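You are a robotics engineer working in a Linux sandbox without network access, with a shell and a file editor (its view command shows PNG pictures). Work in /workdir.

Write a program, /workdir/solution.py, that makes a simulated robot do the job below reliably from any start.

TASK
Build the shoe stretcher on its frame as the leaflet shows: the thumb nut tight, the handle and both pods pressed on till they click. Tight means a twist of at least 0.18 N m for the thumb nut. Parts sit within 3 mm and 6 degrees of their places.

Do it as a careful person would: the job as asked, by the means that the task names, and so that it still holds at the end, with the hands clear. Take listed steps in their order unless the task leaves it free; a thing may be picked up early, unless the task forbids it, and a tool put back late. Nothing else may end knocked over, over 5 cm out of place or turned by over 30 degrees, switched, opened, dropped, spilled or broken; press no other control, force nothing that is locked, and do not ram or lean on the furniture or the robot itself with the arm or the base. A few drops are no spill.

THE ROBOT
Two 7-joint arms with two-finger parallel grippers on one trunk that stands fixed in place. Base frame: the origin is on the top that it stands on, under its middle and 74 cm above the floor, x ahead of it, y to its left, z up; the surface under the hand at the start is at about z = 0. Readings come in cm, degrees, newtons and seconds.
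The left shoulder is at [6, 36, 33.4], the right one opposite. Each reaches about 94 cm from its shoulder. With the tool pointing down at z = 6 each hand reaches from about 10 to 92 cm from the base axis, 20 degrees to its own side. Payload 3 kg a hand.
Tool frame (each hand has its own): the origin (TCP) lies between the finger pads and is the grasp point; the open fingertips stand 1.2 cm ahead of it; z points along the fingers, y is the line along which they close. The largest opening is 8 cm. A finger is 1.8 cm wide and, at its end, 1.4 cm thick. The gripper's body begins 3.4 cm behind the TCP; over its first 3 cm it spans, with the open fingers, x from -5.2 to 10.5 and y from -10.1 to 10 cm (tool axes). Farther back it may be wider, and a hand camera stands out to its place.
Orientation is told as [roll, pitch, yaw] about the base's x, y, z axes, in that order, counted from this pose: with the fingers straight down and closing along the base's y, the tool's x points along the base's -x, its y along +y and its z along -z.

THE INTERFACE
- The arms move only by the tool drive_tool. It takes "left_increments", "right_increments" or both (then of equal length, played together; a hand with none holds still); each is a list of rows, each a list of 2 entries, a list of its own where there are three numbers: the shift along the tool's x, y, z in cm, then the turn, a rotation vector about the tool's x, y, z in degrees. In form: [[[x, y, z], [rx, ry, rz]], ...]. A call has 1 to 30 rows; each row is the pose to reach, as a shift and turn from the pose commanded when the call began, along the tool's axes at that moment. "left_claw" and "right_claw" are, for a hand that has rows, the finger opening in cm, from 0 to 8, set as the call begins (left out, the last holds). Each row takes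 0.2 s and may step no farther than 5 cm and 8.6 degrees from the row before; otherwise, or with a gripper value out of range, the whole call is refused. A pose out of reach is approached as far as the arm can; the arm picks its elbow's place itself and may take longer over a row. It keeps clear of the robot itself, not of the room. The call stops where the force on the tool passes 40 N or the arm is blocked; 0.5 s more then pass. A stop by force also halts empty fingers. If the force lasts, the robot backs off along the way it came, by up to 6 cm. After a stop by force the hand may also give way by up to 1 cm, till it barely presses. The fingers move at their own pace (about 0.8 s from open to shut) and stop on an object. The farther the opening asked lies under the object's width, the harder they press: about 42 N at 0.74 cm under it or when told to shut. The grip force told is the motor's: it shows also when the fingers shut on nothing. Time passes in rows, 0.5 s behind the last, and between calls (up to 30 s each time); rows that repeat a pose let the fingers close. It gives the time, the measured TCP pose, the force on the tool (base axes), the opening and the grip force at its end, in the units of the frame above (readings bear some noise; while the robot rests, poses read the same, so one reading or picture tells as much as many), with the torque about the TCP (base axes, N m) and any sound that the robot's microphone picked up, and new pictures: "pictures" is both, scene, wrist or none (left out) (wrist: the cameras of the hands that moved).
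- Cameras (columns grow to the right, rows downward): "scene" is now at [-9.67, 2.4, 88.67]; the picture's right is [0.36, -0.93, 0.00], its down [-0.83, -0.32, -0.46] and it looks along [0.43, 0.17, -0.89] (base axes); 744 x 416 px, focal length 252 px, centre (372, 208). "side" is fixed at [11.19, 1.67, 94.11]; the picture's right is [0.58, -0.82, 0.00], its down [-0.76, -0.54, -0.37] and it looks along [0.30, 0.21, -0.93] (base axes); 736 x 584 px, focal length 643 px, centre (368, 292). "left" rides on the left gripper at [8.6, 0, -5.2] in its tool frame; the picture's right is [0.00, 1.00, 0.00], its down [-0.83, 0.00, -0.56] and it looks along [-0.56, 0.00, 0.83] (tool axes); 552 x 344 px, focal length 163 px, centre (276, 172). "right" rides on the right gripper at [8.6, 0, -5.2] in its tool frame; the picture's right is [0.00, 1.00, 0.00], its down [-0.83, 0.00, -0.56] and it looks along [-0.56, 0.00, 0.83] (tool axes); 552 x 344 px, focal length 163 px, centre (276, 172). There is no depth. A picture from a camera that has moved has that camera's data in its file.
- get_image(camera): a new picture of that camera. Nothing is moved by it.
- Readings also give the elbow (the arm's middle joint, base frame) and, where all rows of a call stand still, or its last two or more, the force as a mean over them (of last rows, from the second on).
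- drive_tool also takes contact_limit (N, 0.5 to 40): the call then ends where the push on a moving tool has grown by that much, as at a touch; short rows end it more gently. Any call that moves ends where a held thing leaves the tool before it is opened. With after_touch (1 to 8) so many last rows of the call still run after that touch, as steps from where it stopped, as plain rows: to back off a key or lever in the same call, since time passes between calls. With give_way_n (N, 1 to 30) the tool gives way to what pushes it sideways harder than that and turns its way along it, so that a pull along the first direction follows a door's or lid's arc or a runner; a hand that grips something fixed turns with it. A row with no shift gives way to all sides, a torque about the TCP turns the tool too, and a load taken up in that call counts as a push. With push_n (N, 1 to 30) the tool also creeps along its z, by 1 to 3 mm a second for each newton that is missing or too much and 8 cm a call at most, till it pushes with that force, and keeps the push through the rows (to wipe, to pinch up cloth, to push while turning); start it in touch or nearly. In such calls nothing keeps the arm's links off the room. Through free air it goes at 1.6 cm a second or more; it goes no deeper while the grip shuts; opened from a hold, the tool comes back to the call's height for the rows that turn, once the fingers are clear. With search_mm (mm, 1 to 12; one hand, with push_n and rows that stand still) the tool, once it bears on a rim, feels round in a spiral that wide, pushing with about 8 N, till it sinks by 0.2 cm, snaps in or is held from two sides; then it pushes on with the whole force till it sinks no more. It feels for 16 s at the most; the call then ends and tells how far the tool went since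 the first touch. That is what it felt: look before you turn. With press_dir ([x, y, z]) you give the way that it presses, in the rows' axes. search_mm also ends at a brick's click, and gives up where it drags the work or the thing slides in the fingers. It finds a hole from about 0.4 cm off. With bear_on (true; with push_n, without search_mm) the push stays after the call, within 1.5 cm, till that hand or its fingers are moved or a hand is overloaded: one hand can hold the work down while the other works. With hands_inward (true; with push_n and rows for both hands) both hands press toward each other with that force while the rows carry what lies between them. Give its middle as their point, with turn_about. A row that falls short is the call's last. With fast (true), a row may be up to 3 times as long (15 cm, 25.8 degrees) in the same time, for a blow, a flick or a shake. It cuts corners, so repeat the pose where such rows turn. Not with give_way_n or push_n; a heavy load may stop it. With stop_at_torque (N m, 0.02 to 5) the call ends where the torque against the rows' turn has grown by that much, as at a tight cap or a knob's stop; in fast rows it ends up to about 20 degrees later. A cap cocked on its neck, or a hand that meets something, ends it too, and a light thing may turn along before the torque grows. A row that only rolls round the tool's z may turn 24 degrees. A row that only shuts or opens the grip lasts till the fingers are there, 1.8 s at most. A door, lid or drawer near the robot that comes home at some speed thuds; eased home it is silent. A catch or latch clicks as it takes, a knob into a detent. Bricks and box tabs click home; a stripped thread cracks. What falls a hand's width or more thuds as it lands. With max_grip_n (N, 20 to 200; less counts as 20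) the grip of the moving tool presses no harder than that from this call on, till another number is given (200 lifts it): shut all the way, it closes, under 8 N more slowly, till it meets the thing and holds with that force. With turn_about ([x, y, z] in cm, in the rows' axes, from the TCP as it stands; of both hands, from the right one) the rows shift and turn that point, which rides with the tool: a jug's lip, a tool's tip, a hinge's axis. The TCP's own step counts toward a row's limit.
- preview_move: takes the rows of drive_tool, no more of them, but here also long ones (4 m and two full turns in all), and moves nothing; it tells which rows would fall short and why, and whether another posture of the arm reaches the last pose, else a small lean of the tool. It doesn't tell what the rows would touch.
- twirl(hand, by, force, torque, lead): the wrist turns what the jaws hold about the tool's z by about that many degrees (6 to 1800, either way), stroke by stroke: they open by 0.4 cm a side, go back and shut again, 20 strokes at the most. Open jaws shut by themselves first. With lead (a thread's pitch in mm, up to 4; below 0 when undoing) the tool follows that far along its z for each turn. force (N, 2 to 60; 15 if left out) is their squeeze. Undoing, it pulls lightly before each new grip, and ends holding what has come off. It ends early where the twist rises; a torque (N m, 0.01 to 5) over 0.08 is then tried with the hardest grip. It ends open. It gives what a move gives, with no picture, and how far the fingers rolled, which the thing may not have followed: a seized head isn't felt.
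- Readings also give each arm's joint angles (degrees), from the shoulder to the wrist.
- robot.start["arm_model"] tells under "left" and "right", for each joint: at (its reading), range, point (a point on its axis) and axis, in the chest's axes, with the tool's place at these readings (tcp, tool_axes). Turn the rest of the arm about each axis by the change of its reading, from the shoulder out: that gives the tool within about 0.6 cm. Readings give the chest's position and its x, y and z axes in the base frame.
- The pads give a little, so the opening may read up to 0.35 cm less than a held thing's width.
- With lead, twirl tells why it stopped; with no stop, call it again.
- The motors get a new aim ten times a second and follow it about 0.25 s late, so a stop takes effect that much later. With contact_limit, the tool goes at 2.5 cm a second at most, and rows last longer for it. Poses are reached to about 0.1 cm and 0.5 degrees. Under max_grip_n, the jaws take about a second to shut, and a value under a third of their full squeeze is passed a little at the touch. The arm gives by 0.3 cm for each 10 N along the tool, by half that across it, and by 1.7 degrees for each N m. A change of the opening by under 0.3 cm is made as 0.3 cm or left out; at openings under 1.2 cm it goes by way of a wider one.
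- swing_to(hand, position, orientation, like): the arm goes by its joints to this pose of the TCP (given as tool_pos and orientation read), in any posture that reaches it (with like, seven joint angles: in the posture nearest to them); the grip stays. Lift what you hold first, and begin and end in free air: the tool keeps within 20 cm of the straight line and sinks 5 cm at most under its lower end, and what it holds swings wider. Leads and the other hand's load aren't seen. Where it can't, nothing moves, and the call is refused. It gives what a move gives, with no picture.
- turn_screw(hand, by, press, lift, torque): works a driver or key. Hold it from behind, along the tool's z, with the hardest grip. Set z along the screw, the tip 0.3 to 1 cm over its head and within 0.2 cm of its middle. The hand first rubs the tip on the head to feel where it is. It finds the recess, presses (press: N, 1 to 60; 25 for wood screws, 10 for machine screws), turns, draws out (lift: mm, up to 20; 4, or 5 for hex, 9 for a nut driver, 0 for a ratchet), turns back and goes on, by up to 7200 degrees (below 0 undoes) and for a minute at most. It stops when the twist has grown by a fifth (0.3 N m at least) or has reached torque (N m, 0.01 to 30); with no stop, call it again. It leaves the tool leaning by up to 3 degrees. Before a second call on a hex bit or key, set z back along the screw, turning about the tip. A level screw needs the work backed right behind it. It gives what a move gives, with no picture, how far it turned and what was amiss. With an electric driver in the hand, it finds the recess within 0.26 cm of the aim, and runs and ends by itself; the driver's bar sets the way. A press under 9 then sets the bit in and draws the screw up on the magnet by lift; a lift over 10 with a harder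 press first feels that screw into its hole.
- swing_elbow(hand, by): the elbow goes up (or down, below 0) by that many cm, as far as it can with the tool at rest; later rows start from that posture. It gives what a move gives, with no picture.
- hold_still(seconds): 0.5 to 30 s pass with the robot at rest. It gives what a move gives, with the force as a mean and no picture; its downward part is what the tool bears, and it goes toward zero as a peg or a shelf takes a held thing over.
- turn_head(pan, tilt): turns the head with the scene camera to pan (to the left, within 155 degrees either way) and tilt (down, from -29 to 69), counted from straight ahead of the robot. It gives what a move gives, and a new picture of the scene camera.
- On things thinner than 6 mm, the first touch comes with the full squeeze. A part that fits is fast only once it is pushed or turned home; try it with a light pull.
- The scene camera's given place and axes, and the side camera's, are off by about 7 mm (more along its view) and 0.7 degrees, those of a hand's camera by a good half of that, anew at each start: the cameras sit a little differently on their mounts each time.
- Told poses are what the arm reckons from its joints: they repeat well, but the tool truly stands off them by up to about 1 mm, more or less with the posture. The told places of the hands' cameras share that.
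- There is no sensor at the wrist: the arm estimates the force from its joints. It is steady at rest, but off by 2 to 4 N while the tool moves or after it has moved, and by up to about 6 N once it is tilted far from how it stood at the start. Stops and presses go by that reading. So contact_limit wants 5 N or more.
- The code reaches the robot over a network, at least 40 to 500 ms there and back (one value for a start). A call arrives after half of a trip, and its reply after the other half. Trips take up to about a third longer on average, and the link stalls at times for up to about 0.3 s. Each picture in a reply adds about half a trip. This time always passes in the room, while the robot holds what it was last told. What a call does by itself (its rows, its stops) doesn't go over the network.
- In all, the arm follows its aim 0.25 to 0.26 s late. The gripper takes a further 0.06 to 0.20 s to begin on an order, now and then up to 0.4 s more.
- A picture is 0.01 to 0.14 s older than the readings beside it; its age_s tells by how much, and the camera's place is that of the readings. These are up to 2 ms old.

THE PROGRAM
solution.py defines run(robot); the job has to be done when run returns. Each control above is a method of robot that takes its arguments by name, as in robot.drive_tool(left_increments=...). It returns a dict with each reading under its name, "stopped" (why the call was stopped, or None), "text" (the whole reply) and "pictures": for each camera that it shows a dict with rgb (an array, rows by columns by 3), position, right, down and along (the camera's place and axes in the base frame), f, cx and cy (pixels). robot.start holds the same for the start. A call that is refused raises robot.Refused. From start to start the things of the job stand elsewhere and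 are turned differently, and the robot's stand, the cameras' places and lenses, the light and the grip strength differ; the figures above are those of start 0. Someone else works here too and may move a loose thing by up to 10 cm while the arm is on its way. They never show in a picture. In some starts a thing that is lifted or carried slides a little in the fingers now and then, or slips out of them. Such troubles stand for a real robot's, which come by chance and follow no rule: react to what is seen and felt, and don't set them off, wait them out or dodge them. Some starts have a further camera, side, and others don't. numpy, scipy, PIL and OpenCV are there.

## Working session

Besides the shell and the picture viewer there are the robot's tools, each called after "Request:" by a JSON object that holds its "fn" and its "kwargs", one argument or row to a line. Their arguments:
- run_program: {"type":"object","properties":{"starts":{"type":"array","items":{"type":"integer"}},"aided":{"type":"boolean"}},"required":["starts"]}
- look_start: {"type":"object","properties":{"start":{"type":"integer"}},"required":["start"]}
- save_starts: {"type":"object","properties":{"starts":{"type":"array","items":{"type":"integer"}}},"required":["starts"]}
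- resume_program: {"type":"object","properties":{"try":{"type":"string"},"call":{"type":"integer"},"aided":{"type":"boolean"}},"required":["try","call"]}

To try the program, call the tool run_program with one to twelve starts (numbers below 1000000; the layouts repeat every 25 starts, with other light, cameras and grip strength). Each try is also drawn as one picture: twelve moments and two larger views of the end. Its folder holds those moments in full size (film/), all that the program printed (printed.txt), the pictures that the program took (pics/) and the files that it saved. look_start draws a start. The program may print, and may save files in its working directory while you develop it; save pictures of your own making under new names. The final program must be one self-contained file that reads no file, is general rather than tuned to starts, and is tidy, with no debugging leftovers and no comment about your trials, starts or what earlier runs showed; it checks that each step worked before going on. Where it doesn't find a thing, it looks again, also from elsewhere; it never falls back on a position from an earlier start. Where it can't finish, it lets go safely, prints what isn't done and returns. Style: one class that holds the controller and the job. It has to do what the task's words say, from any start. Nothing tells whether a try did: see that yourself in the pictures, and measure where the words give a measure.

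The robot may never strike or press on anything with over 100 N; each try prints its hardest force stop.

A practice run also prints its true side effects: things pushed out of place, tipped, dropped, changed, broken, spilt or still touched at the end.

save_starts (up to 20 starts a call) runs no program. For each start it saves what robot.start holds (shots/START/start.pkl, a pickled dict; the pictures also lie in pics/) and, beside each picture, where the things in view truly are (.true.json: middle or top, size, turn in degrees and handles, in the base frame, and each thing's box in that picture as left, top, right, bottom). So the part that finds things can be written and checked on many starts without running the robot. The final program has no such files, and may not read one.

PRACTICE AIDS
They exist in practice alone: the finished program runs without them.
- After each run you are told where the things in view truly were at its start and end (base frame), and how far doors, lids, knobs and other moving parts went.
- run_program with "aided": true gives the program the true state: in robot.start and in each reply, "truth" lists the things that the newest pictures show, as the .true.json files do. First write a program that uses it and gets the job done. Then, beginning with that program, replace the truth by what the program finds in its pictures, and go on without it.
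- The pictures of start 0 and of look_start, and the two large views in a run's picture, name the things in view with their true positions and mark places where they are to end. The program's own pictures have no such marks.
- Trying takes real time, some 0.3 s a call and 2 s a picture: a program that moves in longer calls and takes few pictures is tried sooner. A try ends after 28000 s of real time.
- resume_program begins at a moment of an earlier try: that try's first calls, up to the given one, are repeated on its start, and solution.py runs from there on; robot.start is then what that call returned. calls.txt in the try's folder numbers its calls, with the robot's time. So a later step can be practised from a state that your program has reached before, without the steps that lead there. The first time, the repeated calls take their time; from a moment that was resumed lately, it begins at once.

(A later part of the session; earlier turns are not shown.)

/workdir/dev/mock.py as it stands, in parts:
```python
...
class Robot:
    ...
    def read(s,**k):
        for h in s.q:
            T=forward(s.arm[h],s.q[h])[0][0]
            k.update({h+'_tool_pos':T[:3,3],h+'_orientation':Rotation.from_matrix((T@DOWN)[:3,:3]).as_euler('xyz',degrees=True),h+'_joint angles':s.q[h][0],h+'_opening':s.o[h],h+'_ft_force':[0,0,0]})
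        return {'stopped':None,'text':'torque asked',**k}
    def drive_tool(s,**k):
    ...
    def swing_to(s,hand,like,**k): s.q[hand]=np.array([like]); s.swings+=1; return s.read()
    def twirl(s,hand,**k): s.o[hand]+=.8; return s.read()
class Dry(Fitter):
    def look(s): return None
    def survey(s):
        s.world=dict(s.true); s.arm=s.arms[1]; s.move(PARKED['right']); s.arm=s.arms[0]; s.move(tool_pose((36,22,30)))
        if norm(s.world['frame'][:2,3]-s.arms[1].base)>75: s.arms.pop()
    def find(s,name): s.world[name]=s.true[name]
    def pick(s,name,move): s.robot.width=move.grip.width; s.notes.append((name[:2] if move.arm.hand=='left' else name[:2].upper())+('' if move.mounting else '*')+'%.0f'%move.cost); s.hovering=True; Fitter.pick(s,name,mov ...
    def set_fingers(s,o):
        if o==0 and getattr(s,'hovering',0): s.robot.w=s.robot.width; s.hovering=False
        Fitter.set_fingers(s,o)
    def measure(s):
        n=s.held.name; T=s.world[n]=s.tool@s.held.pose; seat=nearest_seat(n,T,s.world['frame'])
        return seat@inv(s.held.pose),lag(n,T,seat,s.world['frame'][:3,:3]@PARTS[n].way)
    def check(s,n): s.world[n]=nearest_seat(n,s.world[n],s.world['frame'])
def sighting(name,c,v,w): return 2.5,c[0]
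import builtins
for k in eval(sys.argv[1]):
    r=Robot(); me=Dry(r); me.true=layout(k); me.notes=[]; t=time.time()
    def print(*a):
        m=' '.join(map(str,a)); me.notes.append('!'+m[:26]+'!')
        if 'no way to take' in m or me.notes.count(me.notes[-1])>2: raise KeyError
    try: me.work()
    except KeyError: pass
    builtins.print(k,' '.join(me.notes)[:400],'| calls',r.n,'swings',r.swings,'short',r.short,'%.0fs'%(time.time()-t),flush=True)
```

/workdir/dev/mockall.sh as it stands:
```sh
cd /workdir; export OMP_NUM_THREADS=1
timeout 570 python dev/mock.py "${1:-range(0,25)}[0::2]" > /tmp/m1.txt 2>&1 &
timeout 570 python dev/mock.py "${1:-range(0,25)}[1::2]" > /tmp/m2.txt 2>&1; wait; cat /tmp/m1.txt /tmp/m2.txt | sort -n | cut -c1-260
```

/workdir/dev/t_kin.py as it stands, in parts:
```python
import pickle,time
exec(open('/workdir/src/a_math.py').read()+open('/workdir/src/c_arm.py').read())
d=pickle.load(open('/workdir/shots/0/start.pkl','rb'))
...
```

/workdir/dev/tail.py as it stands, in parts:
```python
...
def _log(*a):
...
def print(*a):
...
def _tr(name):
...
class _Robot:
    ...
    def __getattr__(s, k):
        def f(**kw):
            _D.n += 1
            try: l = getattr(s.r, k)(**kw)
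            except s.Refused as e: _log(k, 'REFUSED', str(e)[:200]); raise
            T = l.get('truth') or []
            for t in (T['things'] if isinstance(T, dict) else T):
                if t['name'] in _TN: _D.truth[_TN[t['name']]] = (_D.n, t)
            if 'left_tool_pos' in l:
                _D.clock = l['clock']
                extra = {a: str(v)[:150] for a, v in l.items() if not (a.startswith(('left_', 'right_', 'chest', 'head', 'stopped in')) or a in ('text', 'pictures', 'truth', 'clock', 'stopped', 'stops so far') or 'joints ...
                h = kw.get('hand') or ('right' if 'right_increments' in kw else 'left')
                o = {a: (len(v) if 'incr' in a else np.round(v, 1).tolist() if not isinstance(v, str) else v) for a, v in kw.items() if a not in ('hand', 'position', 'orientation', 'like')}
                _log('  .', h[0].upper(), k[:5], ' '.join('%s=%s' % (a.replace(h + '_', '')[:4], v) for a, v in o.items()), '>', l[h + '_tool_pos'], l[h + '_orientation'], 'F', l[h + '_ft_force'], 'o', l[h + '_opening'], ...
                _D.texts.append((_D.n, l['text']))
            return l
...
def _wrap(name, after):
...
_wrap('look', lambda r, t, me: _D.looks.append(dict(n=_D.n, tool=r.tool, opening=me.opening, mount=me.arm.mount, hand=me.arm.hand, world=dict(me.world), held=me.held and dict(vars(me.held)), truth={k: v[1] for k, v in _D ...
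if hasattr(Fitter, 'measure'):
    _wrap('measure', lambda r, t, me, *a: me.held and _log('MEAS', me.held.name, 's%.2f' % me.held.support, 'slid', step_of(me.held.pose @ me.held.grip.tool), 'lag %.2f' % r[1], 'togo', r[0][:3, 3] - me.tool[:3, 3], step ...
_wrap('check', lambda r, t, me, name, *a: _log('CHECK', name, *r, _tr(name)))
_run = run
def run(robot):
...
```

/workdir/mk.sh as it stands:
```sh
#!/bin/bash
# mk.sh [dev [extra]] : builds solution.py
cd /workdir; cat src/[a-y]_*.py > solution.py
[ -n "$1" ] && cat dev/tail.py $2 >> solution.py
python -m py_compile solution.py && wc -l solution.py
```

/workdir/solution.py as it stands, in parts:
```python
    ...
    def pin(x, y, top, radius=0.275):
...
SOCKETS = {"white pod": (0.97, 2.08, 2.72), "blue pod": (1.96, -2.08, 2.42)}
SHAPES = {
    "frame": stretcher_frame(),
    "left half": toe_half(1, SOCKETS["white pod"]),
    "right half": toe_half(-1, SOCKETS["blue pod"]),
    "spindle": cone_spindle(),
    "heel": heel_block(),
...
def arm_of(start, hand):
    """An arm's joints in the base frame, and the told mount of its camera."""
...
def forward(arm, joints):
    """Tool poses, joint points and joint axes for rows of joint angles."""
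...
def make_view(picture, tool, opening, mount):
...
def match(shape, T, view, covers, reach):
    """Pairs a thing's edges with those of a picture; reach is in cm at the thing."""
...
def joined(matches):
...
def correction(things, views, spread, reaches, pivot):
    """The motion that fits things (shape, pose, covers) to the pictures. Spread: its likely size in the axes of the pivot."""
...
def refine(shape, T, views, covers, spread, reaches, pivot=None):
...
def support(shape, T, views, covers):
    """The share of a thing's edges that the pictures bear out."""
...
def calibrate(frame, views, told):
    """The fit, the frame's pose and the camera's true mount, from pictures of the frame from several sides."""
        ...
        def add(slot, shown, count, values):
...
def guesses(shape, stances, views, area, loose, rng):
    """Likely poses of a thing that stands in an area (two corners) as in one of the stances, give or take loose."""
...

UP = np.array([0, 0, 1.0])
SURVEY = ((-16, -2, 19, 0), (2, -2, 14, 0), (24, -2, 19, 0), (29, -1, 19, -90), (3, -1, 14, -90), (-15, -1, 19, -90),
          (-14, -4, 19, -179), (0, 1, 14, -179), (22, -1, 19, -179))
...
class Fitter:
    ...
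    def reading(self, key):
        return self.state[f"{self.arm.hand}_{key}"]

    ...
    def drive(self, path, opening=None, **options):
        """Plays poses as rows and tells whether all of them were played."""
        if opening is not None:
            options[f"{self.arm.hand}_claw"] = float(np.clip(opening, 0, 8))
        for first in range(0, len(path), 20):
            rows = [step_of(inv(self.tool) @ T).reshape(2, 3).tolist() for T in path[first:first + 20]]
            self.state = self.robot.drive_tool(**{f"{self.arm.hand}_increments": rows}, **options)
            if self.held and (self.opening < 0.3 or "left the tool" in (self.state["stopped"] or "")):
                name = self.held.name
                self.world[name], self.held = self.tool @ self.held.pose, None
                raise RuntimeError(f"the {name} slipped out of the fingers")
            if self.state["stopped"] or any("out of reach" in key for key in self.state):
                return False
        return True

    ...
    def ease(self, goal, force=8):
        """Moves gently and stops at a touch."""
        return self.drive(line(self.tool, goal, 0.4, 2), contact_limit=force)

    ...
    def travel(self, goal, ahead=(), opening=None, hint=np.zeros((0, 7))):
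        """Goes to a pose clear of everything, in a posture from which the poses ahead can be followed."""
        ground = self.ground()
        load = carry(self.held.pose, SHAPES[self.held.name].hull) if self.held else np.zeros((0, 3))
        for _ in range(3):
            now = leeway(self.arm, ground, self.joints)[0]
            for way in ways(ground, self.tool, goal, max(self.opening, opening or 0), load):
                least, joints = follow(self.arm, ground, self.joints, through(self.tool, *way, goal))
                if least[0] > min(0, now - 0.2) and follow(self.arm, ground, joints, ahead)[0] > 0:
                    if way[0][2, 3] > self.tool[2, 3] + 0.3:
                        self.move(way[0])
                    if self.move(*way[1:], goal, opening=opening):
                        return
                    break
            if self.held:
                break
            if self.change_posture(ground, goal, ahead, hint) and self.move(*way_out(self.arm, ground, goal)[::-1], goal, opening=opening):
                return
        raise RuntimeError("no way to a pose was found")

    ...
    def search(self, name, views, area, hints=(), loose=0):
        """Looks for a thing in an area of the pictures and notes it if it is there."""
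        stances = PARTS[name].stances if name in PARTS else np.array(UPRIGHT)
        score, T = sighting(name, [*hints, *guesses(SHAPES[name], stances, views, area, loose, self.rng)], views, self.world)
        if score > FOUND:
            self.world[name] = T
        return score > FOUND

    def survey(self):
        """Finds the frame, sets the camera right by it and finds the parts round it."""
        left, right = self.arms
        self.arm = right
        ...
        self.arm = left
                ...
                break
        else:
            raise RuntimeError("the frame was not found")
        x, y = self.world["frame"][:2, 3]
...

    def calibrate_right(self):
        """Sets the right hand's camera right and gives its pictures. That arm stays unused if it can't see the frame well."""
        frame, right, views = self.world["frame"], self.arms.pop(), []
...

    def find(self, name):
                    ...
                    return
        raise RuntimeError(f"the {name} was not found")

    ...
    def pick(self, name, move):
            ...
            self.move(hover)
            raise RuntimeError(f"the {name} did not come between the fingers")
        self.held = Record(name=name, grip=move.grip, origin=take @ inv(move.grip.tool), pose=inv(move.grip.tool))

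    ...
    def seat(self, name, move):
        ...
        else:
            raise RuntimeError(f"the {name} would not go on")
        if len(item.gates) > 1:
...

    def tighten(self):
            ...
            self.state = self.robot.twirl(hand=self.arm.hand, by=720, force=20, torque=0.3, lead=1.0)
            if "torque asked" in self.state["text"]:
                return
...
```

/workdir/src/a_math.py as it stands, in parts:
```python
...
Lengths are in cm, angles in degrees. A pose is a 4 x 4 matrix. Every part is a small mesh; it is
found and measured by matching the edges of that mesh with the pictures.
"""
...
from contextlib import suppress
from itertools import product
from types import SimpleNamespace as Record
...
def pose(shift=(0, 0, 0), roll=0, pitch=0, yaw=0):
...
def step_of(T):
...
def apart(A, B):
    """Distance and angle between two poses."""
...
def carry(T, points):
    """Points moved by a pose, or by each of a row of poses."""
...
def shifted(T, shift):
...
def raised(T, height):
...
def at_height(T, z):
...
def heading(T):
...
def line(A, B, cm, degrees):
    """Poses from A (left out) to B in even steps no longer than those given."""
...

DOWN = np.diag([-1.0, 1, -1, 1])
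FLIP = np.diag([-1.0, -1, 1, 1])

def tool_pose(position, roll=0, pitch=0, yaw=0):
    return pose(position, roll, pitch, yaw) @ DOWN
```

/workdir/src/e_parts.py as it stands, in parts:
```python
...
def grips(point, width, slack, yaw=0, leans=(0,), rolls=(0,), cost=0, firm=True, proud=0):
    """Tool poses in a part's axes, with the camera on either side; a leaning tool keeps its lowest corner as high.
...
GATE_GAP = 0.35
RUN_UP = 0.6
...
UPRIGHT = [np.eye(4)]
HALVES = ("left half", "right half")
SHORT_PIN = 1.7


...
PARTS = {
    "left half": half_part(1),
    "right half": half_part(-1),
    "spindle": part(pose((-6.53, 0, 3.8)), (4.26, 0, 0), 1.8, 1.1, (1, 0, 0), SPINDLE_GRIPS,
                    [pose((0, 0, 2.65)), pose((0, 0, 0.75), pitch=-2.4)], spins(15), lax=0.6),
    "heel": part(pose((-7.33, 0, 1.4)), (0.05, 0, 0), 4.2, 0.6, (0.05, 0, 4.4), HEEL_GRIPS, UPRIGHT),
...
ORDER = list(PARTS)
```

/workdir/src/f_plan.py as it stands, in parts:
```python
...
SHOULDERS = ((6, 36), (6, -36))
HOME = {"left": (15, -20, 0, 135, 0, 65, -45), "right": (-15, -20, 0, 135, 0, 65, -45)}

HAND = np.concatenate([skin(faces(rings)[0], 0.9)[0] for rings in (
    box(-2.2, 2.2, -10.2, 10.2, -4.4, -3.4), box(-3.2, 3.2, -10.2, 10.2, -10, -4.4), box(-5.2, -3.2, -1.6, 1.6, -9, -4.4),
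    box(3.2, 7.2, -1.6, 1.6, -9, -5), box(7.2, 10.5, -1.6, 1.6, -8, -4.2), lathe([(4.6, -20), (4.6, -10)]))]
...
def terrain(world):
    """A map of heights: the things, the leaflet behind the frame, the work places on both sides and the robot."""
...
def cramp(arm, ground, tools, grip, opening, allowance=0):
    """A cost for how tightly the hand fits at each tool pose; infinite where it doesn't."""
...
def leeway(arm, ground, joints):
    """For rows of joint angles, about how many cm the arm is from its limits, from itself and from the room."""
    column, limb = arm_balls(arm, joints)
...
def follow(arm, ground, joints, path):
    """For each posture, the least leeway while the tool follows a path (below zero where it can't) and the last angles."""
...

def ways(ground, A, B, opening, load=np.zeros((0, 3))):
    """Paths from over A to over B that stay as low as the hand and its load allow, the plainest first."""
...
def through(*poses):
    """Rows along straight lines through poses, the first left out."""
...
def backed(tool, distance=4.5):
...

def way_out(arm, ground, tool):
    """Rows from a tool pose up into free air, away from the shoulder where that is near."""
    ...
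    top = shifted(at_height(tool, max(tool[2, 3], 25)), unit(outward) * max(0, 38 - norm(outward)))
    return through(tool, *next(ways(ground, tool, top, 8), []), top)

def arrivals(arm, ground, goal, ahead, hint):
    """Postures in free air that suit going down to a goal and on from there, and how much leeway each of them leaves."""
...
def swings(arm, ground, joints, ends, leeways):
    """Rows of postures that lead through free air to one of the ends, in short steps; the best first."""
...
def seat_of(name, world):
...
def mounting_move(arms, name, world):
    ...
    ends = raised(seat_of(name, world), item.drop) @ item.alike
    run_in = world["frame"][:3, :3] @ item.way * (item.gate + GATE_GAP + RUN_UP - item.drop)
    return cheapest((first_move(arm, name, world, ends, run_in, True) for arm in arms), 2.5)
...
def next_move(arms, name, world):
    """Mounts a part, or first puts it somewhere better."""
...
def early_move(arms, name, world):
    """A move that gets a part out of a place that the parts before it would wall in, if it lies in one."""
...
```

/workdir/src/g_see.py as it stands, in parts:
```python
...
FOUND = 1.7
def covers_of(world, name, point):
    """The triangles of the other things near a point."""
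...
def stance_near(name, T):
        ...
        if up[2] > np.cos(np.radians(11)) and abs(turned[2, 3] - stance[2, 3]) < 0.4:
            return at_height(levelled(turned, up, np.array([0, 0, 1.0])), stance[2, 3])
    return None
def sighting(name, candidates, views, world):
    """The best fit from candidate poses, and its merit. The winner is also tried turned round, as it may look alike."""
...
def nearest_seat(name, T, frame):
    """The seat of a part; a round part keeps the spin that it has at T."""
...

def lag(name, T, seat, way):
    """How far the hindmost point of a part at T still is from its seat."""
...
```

```bash
cd /workdir && python - <<'EOF'
import re
s=open('src/g_see.py').read()
i=s.index('def lag(name')
s=s[:i]+'''def way_of(name, world):
    return world["frame"][:3, :3] @ PARTS[name].way


def lag(name, T, seat, way):
    """How far the leading point of a part at T still is from its seat."""
    return (carry(seat, PARTS[name].lead) - carry(T, PARTS[name].lead)) @ way


def engaged(name, world):
    """Whether a part is on its pins or in its hole, however far."""
    item, T, way = PARTS[name], world[name], way_of(name, world)
    seat = nearest_seat(name, T, world["frame"])
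    miss = carry(seat, item.lead) - carry(T, item.lead)
    return -0.5 < miss @ way < item.gate and norm(np.cross(miss, way)) < 0.4 and apart(T, seat)[1] < 15


def assembly_seen(world, mounted, view):
    """The pose of the frame in one picture, told by the frame and all that is mounted on it, if enough of them shows."""
    things = [(SHAPES[name], world[name], covers_of(world, name, carry(world[name], SHAPES[name].centre)))
              for name in ("frame", *mounted)]
    found = joined([match(shape, T, view, covers, 0.25) for shape, T, covers in things])
    trust = np.clip((found.length * found.sure).sum() / 120, 0.1, 1)
    return correction(things, [view], trust * np.repeat([0.1, 0.2], 3), (0.25, 0.15, 0.15), view.tool) @ world["frame"]


def best_fit(name, starts, view, world, spread, pivot):
    """The support and the pose of the best fit of a part to one picture. The first of the starts is the likeliest."""
    shape, covers = SHAPES[name], covers_of(world, name, starts[0][:3, 3])
    fits = [refine(shape, start, [view], covers, spread, (0.4, 0.3, 0.2, 0.15, 0.15), pivot) for start in starts]
    scores = [support(shape, fit, [view], covers) - 0.03 * bool(k) for k, fit in enumerate(fits)]
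    return max(scores), fits[np.argmax(scores)]


def held_seen(name, T, world, view):
    """The support and the pose of a held part that may have slid or tipped since it was at T."""
    changes = ((0, 0), (0.4, 0), (-0.4, 0), (0.8, 0), (0, -7), (0, 7))
    starts = [view.tool @ pose((0, 0, slide), pitch=tip) @ inv(view.tool) @ T for slide, tip in changes]
    return best_fit(name, starts, view, world, (0.08, 0.05, 0.2, 1.5, 4, 1.5), view.tool)


def seated_seen(name, seat, world, view):
    """The support and the pose of a part that should be on its seat, or on the way there."""
    way = way_of(name, world)
    starts = [shifted(seat, -way * gap) for gap in np.arange(0, PARTS[name].gate + 0.2, 0.45)]
    lead = pose(carry(seat, PARTS[name].lead))
    return best_fit(name, starts, view, world, np.r_[0.05 + 0.25 * np.abs(way), 1.5, 1.5, 1.5], lead)
'''
open('src/g_see.py','w').write(s)
s=open('src/f_plan.py').read()
s=s.replace('''HOME = {"left": (15, -20, 0, 135, 0, 65, -45), "right": (-15, -20, 0, 135, 0, 65, -45)}
''','''HOME = {"left": (15, -20, 0, 135, 0, 65, -45), "right": (-15, -20, 0, 135, 0, 65, -45)}
PARKED = {"left": (-25, -33, -30, 142, -17, 68, -45), "right": (-42, -31, 13, 144, 8, 66, -33)}
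NO_LOAD = np.zeros((0, 3))
''')
s=s.replace('def ways(ground, A, B, opening, load=np.zeros((0, 3))):','def ways(ground, A, B, opening, load=NO_LOAD):')
s=s.replace('''def way_out(arm, ground, tool):''','''def way_out(arm, ground, tool, load=NO_LOAD):''').replace('next(ways(ground, tool, top, 8), [])','next(ways(ground, tool, top, 8, load), [])')
s=s.replace('''run_in = world["frame"][:3, :3] @ item.way * (item.gate''','''run_in = way_of(name, world) * (item.gate''')
open('src/f_plan.py','w').write(s)
s=open('src/e_parts.py').read()
s=s.replace('SHORT_PIN = 1.7\n','CLICKING = ("handle", *SOCKETS)\n')
open('src/e_parts.py','w').write(s)
s=open('src/a_math.py').read()
s=s.replace('from itertools import product','from itertools import islice, product')
s=s.replace('DOWN = np.diag','UP = np.array([0, 0, 1.0])\nDOWN = np.diag')
open('src/a_math.py','w').write(s)
EOF
sed -i 's/np.array(\[0, 0, 1.0\])), stance/UP), stance/' src/g_see.py
cat > src/h_job.py <<'EOF'


# ---------------------------------------------------------------- the robot at work

SURVEY = ((-16, -2, 19, 0), (2, -2, 14, 0), (24, -2, 19, 0), (29, -1, 19, -90), (3, -1, 14, -90), (-15, -1, 19, -90),
          (-14, -4, 19, -179), (0, 1, 14, -179), (22, -1, 19, -179))
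PROBES = ((0, 0), (0, 0), (0.17, 0), (-0.17, 0), (0, 0.17), (0, -0.17))
SEATED = 0.22
SHOWN = 0.35


class Fitter:
    """Drives the arms through the job, one at a time. A step that goes wrong raises RuntimeError and is tried afresh."""

    def __init__(self, robot):
        self.robot, self.state = robot, robot.start
        self.arms = [arm_of(robot.start, hand) for hand in ("left", "right")]
        self.arm = self.arms[0]
        self.world = {}
        self.lost = set(PARTS)
        self.mounted = []
        self.held = None
        self.clicks = 0
        self.misses = Counter()
        self.rng = np.random.default_rng(0)

    # ------------------------------------------------------------ moving

    def reading(self, key):
        return self.state[f"{self.arm.hand}_{key}"]

    @property
    def tool(self):
        return tool_pose(self.reading("tool_pos"), *self.reading("orientation"))

    @property
    def joints(self):
        return np.array([self.reading("joint angles")], float)

    @property
    def opening(self):
        return self.reading("opening")

    @property
    def load(self):
        return carry(self.held.pose, SHAPES[self.held.name].hull) if self.held else NO_LOAD

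    def ground(self):
        return terrain({name: T for name, T in self.world.items() if not (self.held and name == self.held.name)})

    def note(self, state):
        """Takes in a reply: counts clicks and notices a part that has slipped."""
        self.state = state
        self.clicks += any(word in str(state.get("heard")) for word in ("snap", "click"))
        if self.held and (self.opening < 0.3 or "left the tool" in (state["stopped"] or "")):
            name = self.held.name
            self.arm.mishaps[id(self.held.grip)] += 1
            self.world[name], self.held = self.tool @ self.held.pose, None
            self.lost.add(name)
            raise RuntimeError(f"the {name} slipped out of the fingers")

    def drive(self, path, opening=None, **options):
        """Plays poses as rows and tells whether all of them were played."""
        if opening is not None:
            options[f"{self.arm.hand}_claw"] = float(np.clip(opening, 0, 8))
        for first in range(0, len(path), 20):
            rows = [step_of(inv(self.tool) @ T).reshape(2, 3).tolist() for T in path[first:first + 20]]
            self.note(self.robot.drive_tool(**{f"{self.arm.hand}_increments": rows}, **options))
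            if self.state["stopped"] or any("out of reach" in key for key in self.state):
                return False
        return True

    def move(self, *goals, **options):
        return self.drive(through(self.tool, *goals), **options)

    def ease(self, goal, force=8, step=0.35):
        """Moves gently and stops at a touch."""
        return self.drive(line(self.tool, goal, step, 2), contact_limit=force)

    def set_fingers(self, opening):
        self.drive([self.tool], opening)

    def travel(self, goal, ahead=(), opening=None, hint=np.zeros((0, 7))):
        """Goes to a pose clear of everything, in a posture from which the poses ahead can be followed."""
        ground = self.ground()
        for _ in range(3):
            now = leeway(self.arm, ground, self.joints)[0]
            for way in ways(ground, self.tool, goal, max(self.opening, opening or 0), self.load):
                least, joints = follow(self.arm, ground, self.joints, through(self.tool, *way, goal))
                if least[0] > min(0, now - 0.2) and follow(self.arm, ground, joints, ahead)[0] > 0:
                    if way[0][2, 3] > self.tool[2, 3] + 0.3:
                        self.move(way[0])
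                    if self.move(*way[1:], goal, opening=opening):
                        return
                    break
            if not self.swing(ground, *arrivals(self.arm, ground, goal, ahead, hint)):
                break
            if self.move(*way_out(self.arm, ground, goal, self.load)[::-1], goal, opening=opening):
                return
        raise RuntimeError("no way to a pose was found")

    def swing(self, ground, ends, leeways):
        """Swings the arm, high over the table, into one of some postures; tells whether it got there."""
        for tried in range(min(len(ends) + 1, 4) if len(ends) else 0):
            self.drive(way_out(self.arm, ground, self.tool, self.load))
            for stops in islice(swings(self.arm, ground, self.joints[0], ends, leeways), tried, tried + 1):
                with suppress(self.robot.Refused):
                    for joints, tool in zip(stops, forward(self.arm, stops)[0]):
                        angles = Rotation.from_matrix((tool @ DOWN)[:3, :3]).as_euler("xyz", degrees=True)
                        self.note(self.robot.swing_to(hand=self.arm.hand, position=tool[:3, 3].tolist(),
                                                      orientation=angles.tolist(), like=joints.tolist()))
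                    return True
        return False

    def park(self):
        parked = np.array([PARKED[self.arm.hand]], float)
        if not self.swing(self.ground(), parked, np.zeros(1)):
            self.travel(forward(self.arm, parked)[0][0])

    def use(self, arm):
        if arm is not self.arm:
            self.park()
            self.arm = arm

    def visit(self, goals, onward, opening):
        """Takes an arm to one of some poses, from which it can go on by a shift; gives that pose."""
        ground, fist = self.ground(), Record(width=opening)
        for arm in sorted(self.arms, key=lambda arm: arm is not self.arm):
            costs = cramp(arm, ground, goals, fist, opening) + [apart(self.tool, goal)[1] / 45 for goal in goals]
            for goal in goals[np.argsort(costs)[:min(np.isfinite(costs).sum(), 5)]]:
                ahead = through(goal, shifted(goal, onward))
                if len(arrivals(arm, ground, goal, ahead, self.joints)[0]):
                    with suppress(RuntimeError):
                        self.use(arm)
                        self.travel(goal, ahead, opening)
                        return goal
        raise RuntimeError("no arm gets to a place")

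    # ------------------------------------------------------------ looking

    def look(self):
        picture = self.robot.get_image(camera=self.arm.hand)["pictures"][self.arm.hand]
        return make_view(picture, self.tool, self.opening, self.arm.mount)

    def search(self, name, views, area, hints=(), loose=0):
        """Looks for a thing in an area of the pictures and notes it if it is there."""
        stances = PARTS[name].stances if name in PARTS else np.array(UPRIGHT)
        others = {other: T for other, T in self.world.items() if other not in self.lost}
        score, T = sighting(name, [*hints, *guesses(SHAPES[name], stances, views, area, loose, self.rng)], views, others)
        if score > FOUND:
            self.world[name] = T
            self.lost.discard(name)
        return score > FOUND

    def survey_poses(self):
        x, y = self.world["frame"][:2, 3]
        return [tool_pose((x + dx, y + dy, z), yaw=max(yaw, np.degrees(np.arctan2(y + dy - 36, x + dx - 6)) - 200))
                for dy, dx, z, yaw in SURVEY]

    def bench(self):
        return self.world["frame"][:2, 3] + ((-29, -27), (29, 38))

    def survey(self):
        """Finds the frame, sets the cameras right by it and finds the parts round it."""
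        left, right = self.arms
        self.arm = right
        self.move(at_height(self.tool, 36), forward(right, np.array([PARKED["right"]]))[0][0])
        self.arm = left
        for y in (22, 45, 0):
            self.move(tool_pose((36, y, 32)))
            if self.search("frame", [self.look()], ((15, y - 42), (55, y + 42))):
                break
        else:
            raise RuntimeError("the frame was not found")
        views = []
        for tool in self.survey_poses():
            self.move(tool)
            views.append(self.look())
        _, self.world["frame"], left.mount = calibrate(self.world["frame"], views, left.mount)
        views += self.calibrate_right()
        for name in (*HALVES, "heel", "spindle", "wheel", "nut", "yoke", "handle", *SOCKETS):
            hints = {"handle": [at_height(self.world["spindle"] @ pose((-13.75, 0, 0)), 2.58)] if "spindle" in self.world else [],
                     "yoke": [at_height(self.world["wheel"] @ pose(yaw=yaw) @ pose((6.4, 0, 0)), 1.75) for yaw in (0, 180)]
                     if "wheel" in self.world else []}
            any(self.search(name, views, self.bench(), hints.get(name, ())) for _ in range(3))
        for holder, name in (("rest", "spindle"), ("board", "yoke")):
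            if name in self.world:
                self.world[holder] = at_height(self.world[name], 0)

    def calibrate_right(self):
        """Sets the right hand's camera right and gives its pictures. That arm stays unused if it can't see the frame well."""
        frame, right, views = self.world["frame"], self.arms.pop(), []
        if norm(frame[:2, 3] - right.base) < 75:
            self.use(right)
            for yaw in (-90, 0, 90, 170):
                with suppress(RuntimeError):
                    self.travel(tool_pose((*frame[:2, 3] - (0, 3), 15), yaw=yaw))
                    views.append(self.look())
        if len(views) > 2:
            fit, _, right.mount = calibrate(frame, views, right.mount)
            if fit > 0.55:
                self.arms.append(right)
                return views
        self.use(self.arms[0])
        return []

    def find(self, name):
        """Looks for a part round the place where it was last, and then all over the bench."""
        views = []
        if name in self.world:
            centre = carry(self.world[name], SHAPES[name].centre)[:2]
            seat = nearest_seat(name, self.world[name], self.world["frame"])
            hints = [seated_seen(name, seat, self.world, self.look())[1]] if norm(seat[:2, 3] - centre) < 8 else []
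            for yaw in heading(self.tool @ DOWN) + np.array([0, -90, 90, 180]):
                with suppress(RuntimeError):
                    self.travel(tool_pose((*centre, 15), yaw=yaw) @ pose((2, 0, 0)), opening=8)
                    views.append(self.look())
                if len(views) > 1 and self.search(name, views, (centre - 13, centre + 13), hints, int(len(views) > 2)):
                    return
        self.use(self.arms[0])
        for tool in self.survey_poses():
            with suppress(RuntimeError):
                self.travel(tool)
                views.append(self.look())
        if not any(self.search(name, views, self.bench(), loose=loose) for loose in (0, 0, 1, 1)):
            raise RuntimeError(f"the {name} was not found")

    def measure(self):
        """The pose of the held part and that of its seat, both from one picture."""
        held, view = self.held, self.look()
        held.support, self.world[held.name] = held_seen(held.name, self.tool @ held.pose, self.world, view)
        held.pose = inv(self.tool) @ self.world[held.name]
        frame = assembly_seen(self.world, self.mounted, view)
        return self.world[held.name], nearest_seat(held.name, self.world[held.name], frame)

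    def check(self, name):
        """How far a part that was let go still is from its seat."""
        view = self.look()
        frame = assembly_seen(self.world, self.mounted, view)
        seat = nearest_seat(name, self.world[name], frame)
        score, T = seated_seen(name, seat, self.world, view)
        if score < SHOWN:
            self.lost.add(name)
            raise RuntimeError(f"the {name} does not show on its seat")
        self.world[name] = self.world["frame"] @ inv(frame) @ T
        return lag(name, T, seat, way_of(name, self.world))

    # ------------------------------------------------------------ taking and putting down

    def pick(self, name, move):
        hover, grip = backed(move.take), move.grip
        self.use(move.arm)
        self.travel(hover, through(hover, move.take) + move.path, grip.opening, move.postures)
        score, seen = sighting(name, [self.world[name]], [self.look()], self.world)
        if score < FOUND:
            self.lost.add(name)
            raise RuntimeError(f"the {name} is no longer where it was seen")
        seen = self.world[name] = min(seen @ PARTS[name].alike, key=lambda T: apart(T @ grip.tool, move.take)[1])
        take = seen @ grip.tool
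        shift, turn = apart(take, move.take)
        if shift > 0.6 or turn > 12:
            raise RuntimeError(f"the {name} lies otherwise than it seemed to")
        self.move(backed(take, 3))
        if self.ease(take, 10) or apart(self.tool, take)[0] < 0.35:
            self.set_fingers(0)
        if abs(self.opening - grip.width) > 0.7 or self.opening < 0.3:
            self.set_fingers(grip.opening)
            self.move(hover)
            self.arm.mishaps[id(grip)] += 1
            self.lost.add(name)
            raise RuntimeError(f"the {name} did not come between the fingers")
        _, T = best_fit(name, [seen], self.look(), self.world, (0.15, 0.15, 0.04, 1.5, 1.5, 4), None)
        self.held = Record(name=name, grip=grip, origin=seen, pose=inv(self.tool) @ T)

    def let_go(self, gap):
        name = self.held.name
        self.world[name], self.held = self.tool @ self.held.pose, None
        self.set_fingers(self.opening + gap)

    def back_out(self):
        self.drive(line(self.tool, backed(self.tool), 1.2, 2))

    def put_down(self, end):
        name = self.held.name
        self.travel(raised(end @ inv(self.held.pose), 2), [end @ inv(self.held.pose)])
        self.measure()
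        put = end @ inv(self.held.pose)
        self.move(raised(put, 1))
        self.ease(raised(put, -0.05))
        self.let_go(1.2)
        self.back_out()
        self.world[name] = end

    # ------------------------------------------------------------ mounting

    def aim(self, name, way, aside):
        """Brings the held part in line with its seat, just before it meets anything; gives its lag.

        Tiny moves stick, so each correction comes with a run-up.
        """
        item = PARTS[name]
        for remaining in range(4, -1, -1):
            T, seat = self.measure()
            if apart(self.held.pose, inv(self.held.grip.tool))[1] > 20:
                raise RuntimeError(f"the {name} has turned in the fingers")
            goal = shifted(seat, aside - way * (item.gate + GATE_GAP))
            miss = carry(goal, item.lead) - carry(T, item.lead)
            straight = apart(T, goal)[1] < item.lax
            if not remaining or (straight and norm(np.cross(miss, way)) < 0.07 and abs(miss @ way) < 0.3):
                return lag(name, T, seat, way)
            tool = shifted(self.tool, miss) if straight else goal @ inv(self.held.pose)
            self.move(shifted(tool, -way * RUN_UP), tool)

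    def advance(self, name, way, distance, force, step):
        """Moves the held part along its way till it touches; gives its lag."""
        self.ease(shifted(self.tool, way * distance), force, step)
        return lag(name, *self.measure(), way)

    def insert(self, name, move):
        """Brings the held part onto its pins or into its hole, and on as far as it goes under a light push."""
        item, way = PARTS[name], way_of(name, self.world)
        before = shifted(move.put, -way * (item.gate + GATE_GAP + RUN_UP - item.drop))
        self.travel(before, through(before, move.put))
        inside = item.gate - item.entry
        for _ in range(4):
            probe = np.insert(PROBES[self.misses[name] % len(PROBES)], np.abs(item.way).argmax(), 0)
            left = self.aim(name, way, self.world["frame"][:3, :3] @ probe)
            left = self.advance(name, way, left - inside, 7, 0.15)
            if left < inside + 0.25:
                break
            self.misses[name] += 1
            self.move(shifted(self.tool, -way * (item.gate + GATE_GAP + RUN_UP - left)))
        else:
            raise RuntimeError(f"the {name} would not go on")
        for force in (9, 14):
            if left > item.drop + 0.15 and name not in ("nut", *SOCKETS):
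                left = self.advance(name, way, left - item.drop, force, 0.3)

    def shake_down(self, name):
        """Swings a toe half to and fro between the open fingers till it finds its short pin."""
        middle = self.tool
        for reach in (0.5, 0.9):
            if self.check(name) > 0.5:
                for side in (1, -1, 0):
                    self.ease(middle @ pose((0, side * reach, 0)), 7, 0.15)

    def push(self, way):
        """Presses firmly along a way; tells whether something clicked."""
        clicks = self.clicks
        self.drive([self.tool] * 15, push_n=30, press_dir=(way @ self.tool[:3, :3]).tolist())
        return self.clicks > clicks

    def press(self, name):
        """Presses a part home with the shut fingers; tells whether it clicked."""
        way, clicks = way_of(name, self.world), self.clicks
        point = carry(nearest_seat(name, pose(), self.world["frame"]), PARTS[name].press)
        point -= way * lag(name, self.world[name], seat_of(name, self.world), way)
        level = abs(way[2]) < 0.5
        touch = point + (0.6 * UP - 0.95 * way if level else 1.2 * UP)
        start = self.visit(np.array([tool_pose(touch - 2 * way, yaw=heading(self.world["frame"]) + yaw)
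                                     for yaw in range(0, 360, 180 if level else 30)]), 2.5 * way, 0)
        self.ease(shifted(start, 2.1 * way))
        if name in CLICKING:
            self.push(way)
        else:
            self.ease(shifted(self.tool, way * PARTS[name].gate), 15)
        self.move(start, raised(start, 2))
        return self.clicks > clicks

    def tighten(self):
        """Turns the nut, which is between the fingers, down its stud till it is tight."""
        over = seat_of("nut", self.world)[:2, 3]
        for _ in range(8):
            self.note(self.robot.twirl(hand=self.arm.hand, by=720, force=20, torque=0.3, lead=1.0))
            if "torque asked" in self.state["text"]:
                return True
            self.move(tool_pose((*over, self.tool[2, 3]), yaw=heading(self.tool @ DOWN)))
        return False

    def mount(self, name, move):
        """Mounts the held part and lets go of it; tells whether it is fast by now."""
        self.insert(name, move)
        fast = name not in CLICKING
        if name == "handle":
            fast = self.push(way_of(name, self.world))
            self.measure()
        if name == "nut":
            self.world[name], self.held = self.tool @ self.held.pose, None
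            fast = self.tighten()
        elif name in HALVES:
            self.let_go(0.5)
            self.shake_down(name)
        else:
            self.let_go(0.7)
        self.back_out()
        return fast

    def finish(self, name, fast):
        """Presses or turns a part that is on its way till it sits fast on its seat."""
        for _ in range(4):
            if self.check(name) < SEATED and fast:
                self.world[name] = nearest_seat(name, self.world[name], self.world["frame"])
                self.mounted.append(name)
                return
            if name == "nut":
                grip = PARTS[name].grips[0]
                goal = self.visit(backed(self.world[name] @ PARTS[name].alike @ grip.tool), -4.5 * UP, grip.opening)
                self.ease(backed(goal, -4.5))
                fast = self.tighten()
                self.back_out()
            else:
                fast = self.press(name) or fast
        self.lost.add(name)
        raise RuntimeError(f"the {name} would not go home")

    # ------------------------------------------------------------ the job

    def carry_out(self, name, move):
        """Takes a part and mounts it or puts it down elsewhere. If that fails, the part goes back where it was."""
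        self.pick(name, move)
        try:
            if move.mounting:
                self.finish(name, self.mount(name, move))
            else:
                self.put_down(move.end)
        except RuntimeError:
            if self.held:
                self.arm.mishaps[id(move.grip)] += 1
                self.put_down(self.held.origin)
            raise

    def bring_on(self, name):
        if name in self.lost:
            self.find(name)
        if engaged(name, self.world):
            self.finish(name, name not in ("nut", *CLICKING))
        elif move := next_move(self.arms, name, self.world):
            self.carry_out(name, move)
        else:
            self.lost.add(name)
            raise RuntimeError(f"there is no way to take the {name}")

    def make_room(self, name):
        """Takes a part out of a place that the assembly would wall in."""
        for _ in range(3):
            try:
                if name in self.lost:
                    self.find(name)
                if move := early_move(self.arms, name, self.world):
                    self.carry_out(name, move)
                return
            except RuntimeError as trouble:
                print(f"Trying again: {trouble}.")

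    def work(self):
        self.survey()
        for name in ("heel", "nut", *SOCKETS):
            self.make_room(name)
        for name in ORDER:
            for _ in range(9):
                try:
                    self.bring_on(name)
                except RuntimeError as trouble:
                    print(f"Trying again: {trouble}.")
                if name in self.mounted:
                    break
            else:
                raise RuntimeError(f"the {name} could not be mounted")

    def run(self):
        try:
            self.work()
        except (RuntimeError, self.robot.Refused) as trouble:
            print(f"Stopped: {trouble}.")
        with suppress(RuntimeError, self.robot.Refused):
            if "frame" in self.world:
                self.drive(way_out(self.arm, self.ground(), self.tool))
        missing = [name for name in ORDER if name not in self.mounted]
        print(f"Not done: {', '.join(missing)}." if missing else "The shoe stretcher is built.")


def run(robot):
    Fitter(robot).run()
EOF
python - <<'EOF'
s=open('/workdir/dev/tail.py').read()
i=s.index("if hasattr(Fitter, 'measure'):"); j=s.index("_run = run")
s=s[:i]+'''def _meas(r, t, me):
    T, seat = r; n = me.held.name; way = way_of(n, me.world); L = PARTS[n].lead; miss = carry(seat, L) - carry(T, L)
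    fr = carry(seat, L) - carry(nearest_seat(n, T, me.world['frame']), L)
    _log('MEAS', n, 's%.2f' % me.held.support, 'slid', step_of(me.held.pose @ me.held.grip.tool).round(2), 'miss', miss, step_of(seat @ inv(T))[3:].round(1), 'fr', fr, 'c', carry(T, SHAPES[n].centre), _tr(n))
_wrap('measure', _meas)
_wrap('seated_seen', lambda r, t, name, seat, w, v: _log('SEAT', name, 's%.2f' % r[0], 'off', carry(r[1], PARTS[name].lead) - carry(seat, PARTS[name].lead), step_of(r[1] @ inv(seat))[3:].round(1), _tr(name)))
'''+s[j:]
open('/workdir/dev/tail.py','w').write(s)
EOF
./mk.sh dev && python dev/lint.py solution.py | head
```

```text
1635 solution.py
undefined {'_main'}
unused ['__getattr__']
self? set()
```

```bash
cd /workdir && python - <<'EOF'
s=open('src/h_job.py').read()
s=s.replace('''        point = carry(nearest_seat(name, pose(), self.world["frame"]), PARTS[name].press)
        point -= way * lag(name, self.world[name], seat_of(name, self.world), way)
''','''        seat = seat_of(name, self.world)
        point = carry(seat, PARTS[name].press) - way * lag(name, self.world[name], seat, way)
''')
open('src/h_job.py','w').write(s)
s=open('dev/mock.py').read()
i=s.index('class Dry'); j=s.index('import builtins')
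s=s[:i]+'''class Dry(Fitter):
    def look(s): return None
    def survey(s):
        s.world=dict(s.true); s.lost=set(); s.arm=s.arms[1]; s.move(forward(s.arm,np.array([PARKED['right']]))[0][0]); s.arm=s.arms[0]; s.move(tool_pose((36,22,30)))
        if norm(s.world['frame'][:2,3]-s.arms[1].base)>75: s.arms.pop()
    def find(s,name): s.lost.discard(name)
    def pick(s,name,move): s.robot.width=move.grip.width; s.notes.append((name[:2] if move.arm.hand=='left' else name[:2].upper())+('' if move.mounting else '*')+'%.0f'%move.cost); s.hovering=True; Fitter.pick(s,name,move)
    def set_fingers(s,o):
        if o==0 and getattr(s,'hovering',0): s.robot.w=s.robot.width; s.hovering=False
        Fitter.set_fingers(s,o)
    def measure(s):
        n=s.held.name; T=s.world[n]=s.tool@s.held.pose
        return T,nearest_seat(n,T,s.world['frame'])
    def check(s,n): s.world[n]=nearest_seat(n,s.world[n],s.world['frame']); return 0
def sighting(name,c,v,w): return 2.5,c[0]
def best_fit(name,c,*a): return 1,c[0]
'''+s[j:]
s=s.replace("return {'stopped':None,","return {'stopped':None,'heard':'snap',")
s=s.replace("m=' '.join(map(str,a)); me","m=' '.join(map(str,a)).replace('Trying again: ',''); me").replace("except KeyError: pass","except (KeyError,RuntimeError): pass")
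open('dev/mock.py','w').write(s)
EOF
export OMP_NUM_THREADS=1; cd dev; timeout 500 python mock.py "[2,12]"; cd ..; ./mk.sh dev
```

```text
2 wh*13 le0 ri0 SP6 he1 yo0 nu3 wh0 ha*5 ha0 wh6 bl*9 bl4 | calls 156 swings 16 short 0 85s
12 le0 ri0 SP5 he2 yo2 NU0 wh0 ha*4 ha0 wh5 bl7 | calls 137 swings 21 short 0 70s
1635 solution.py
```

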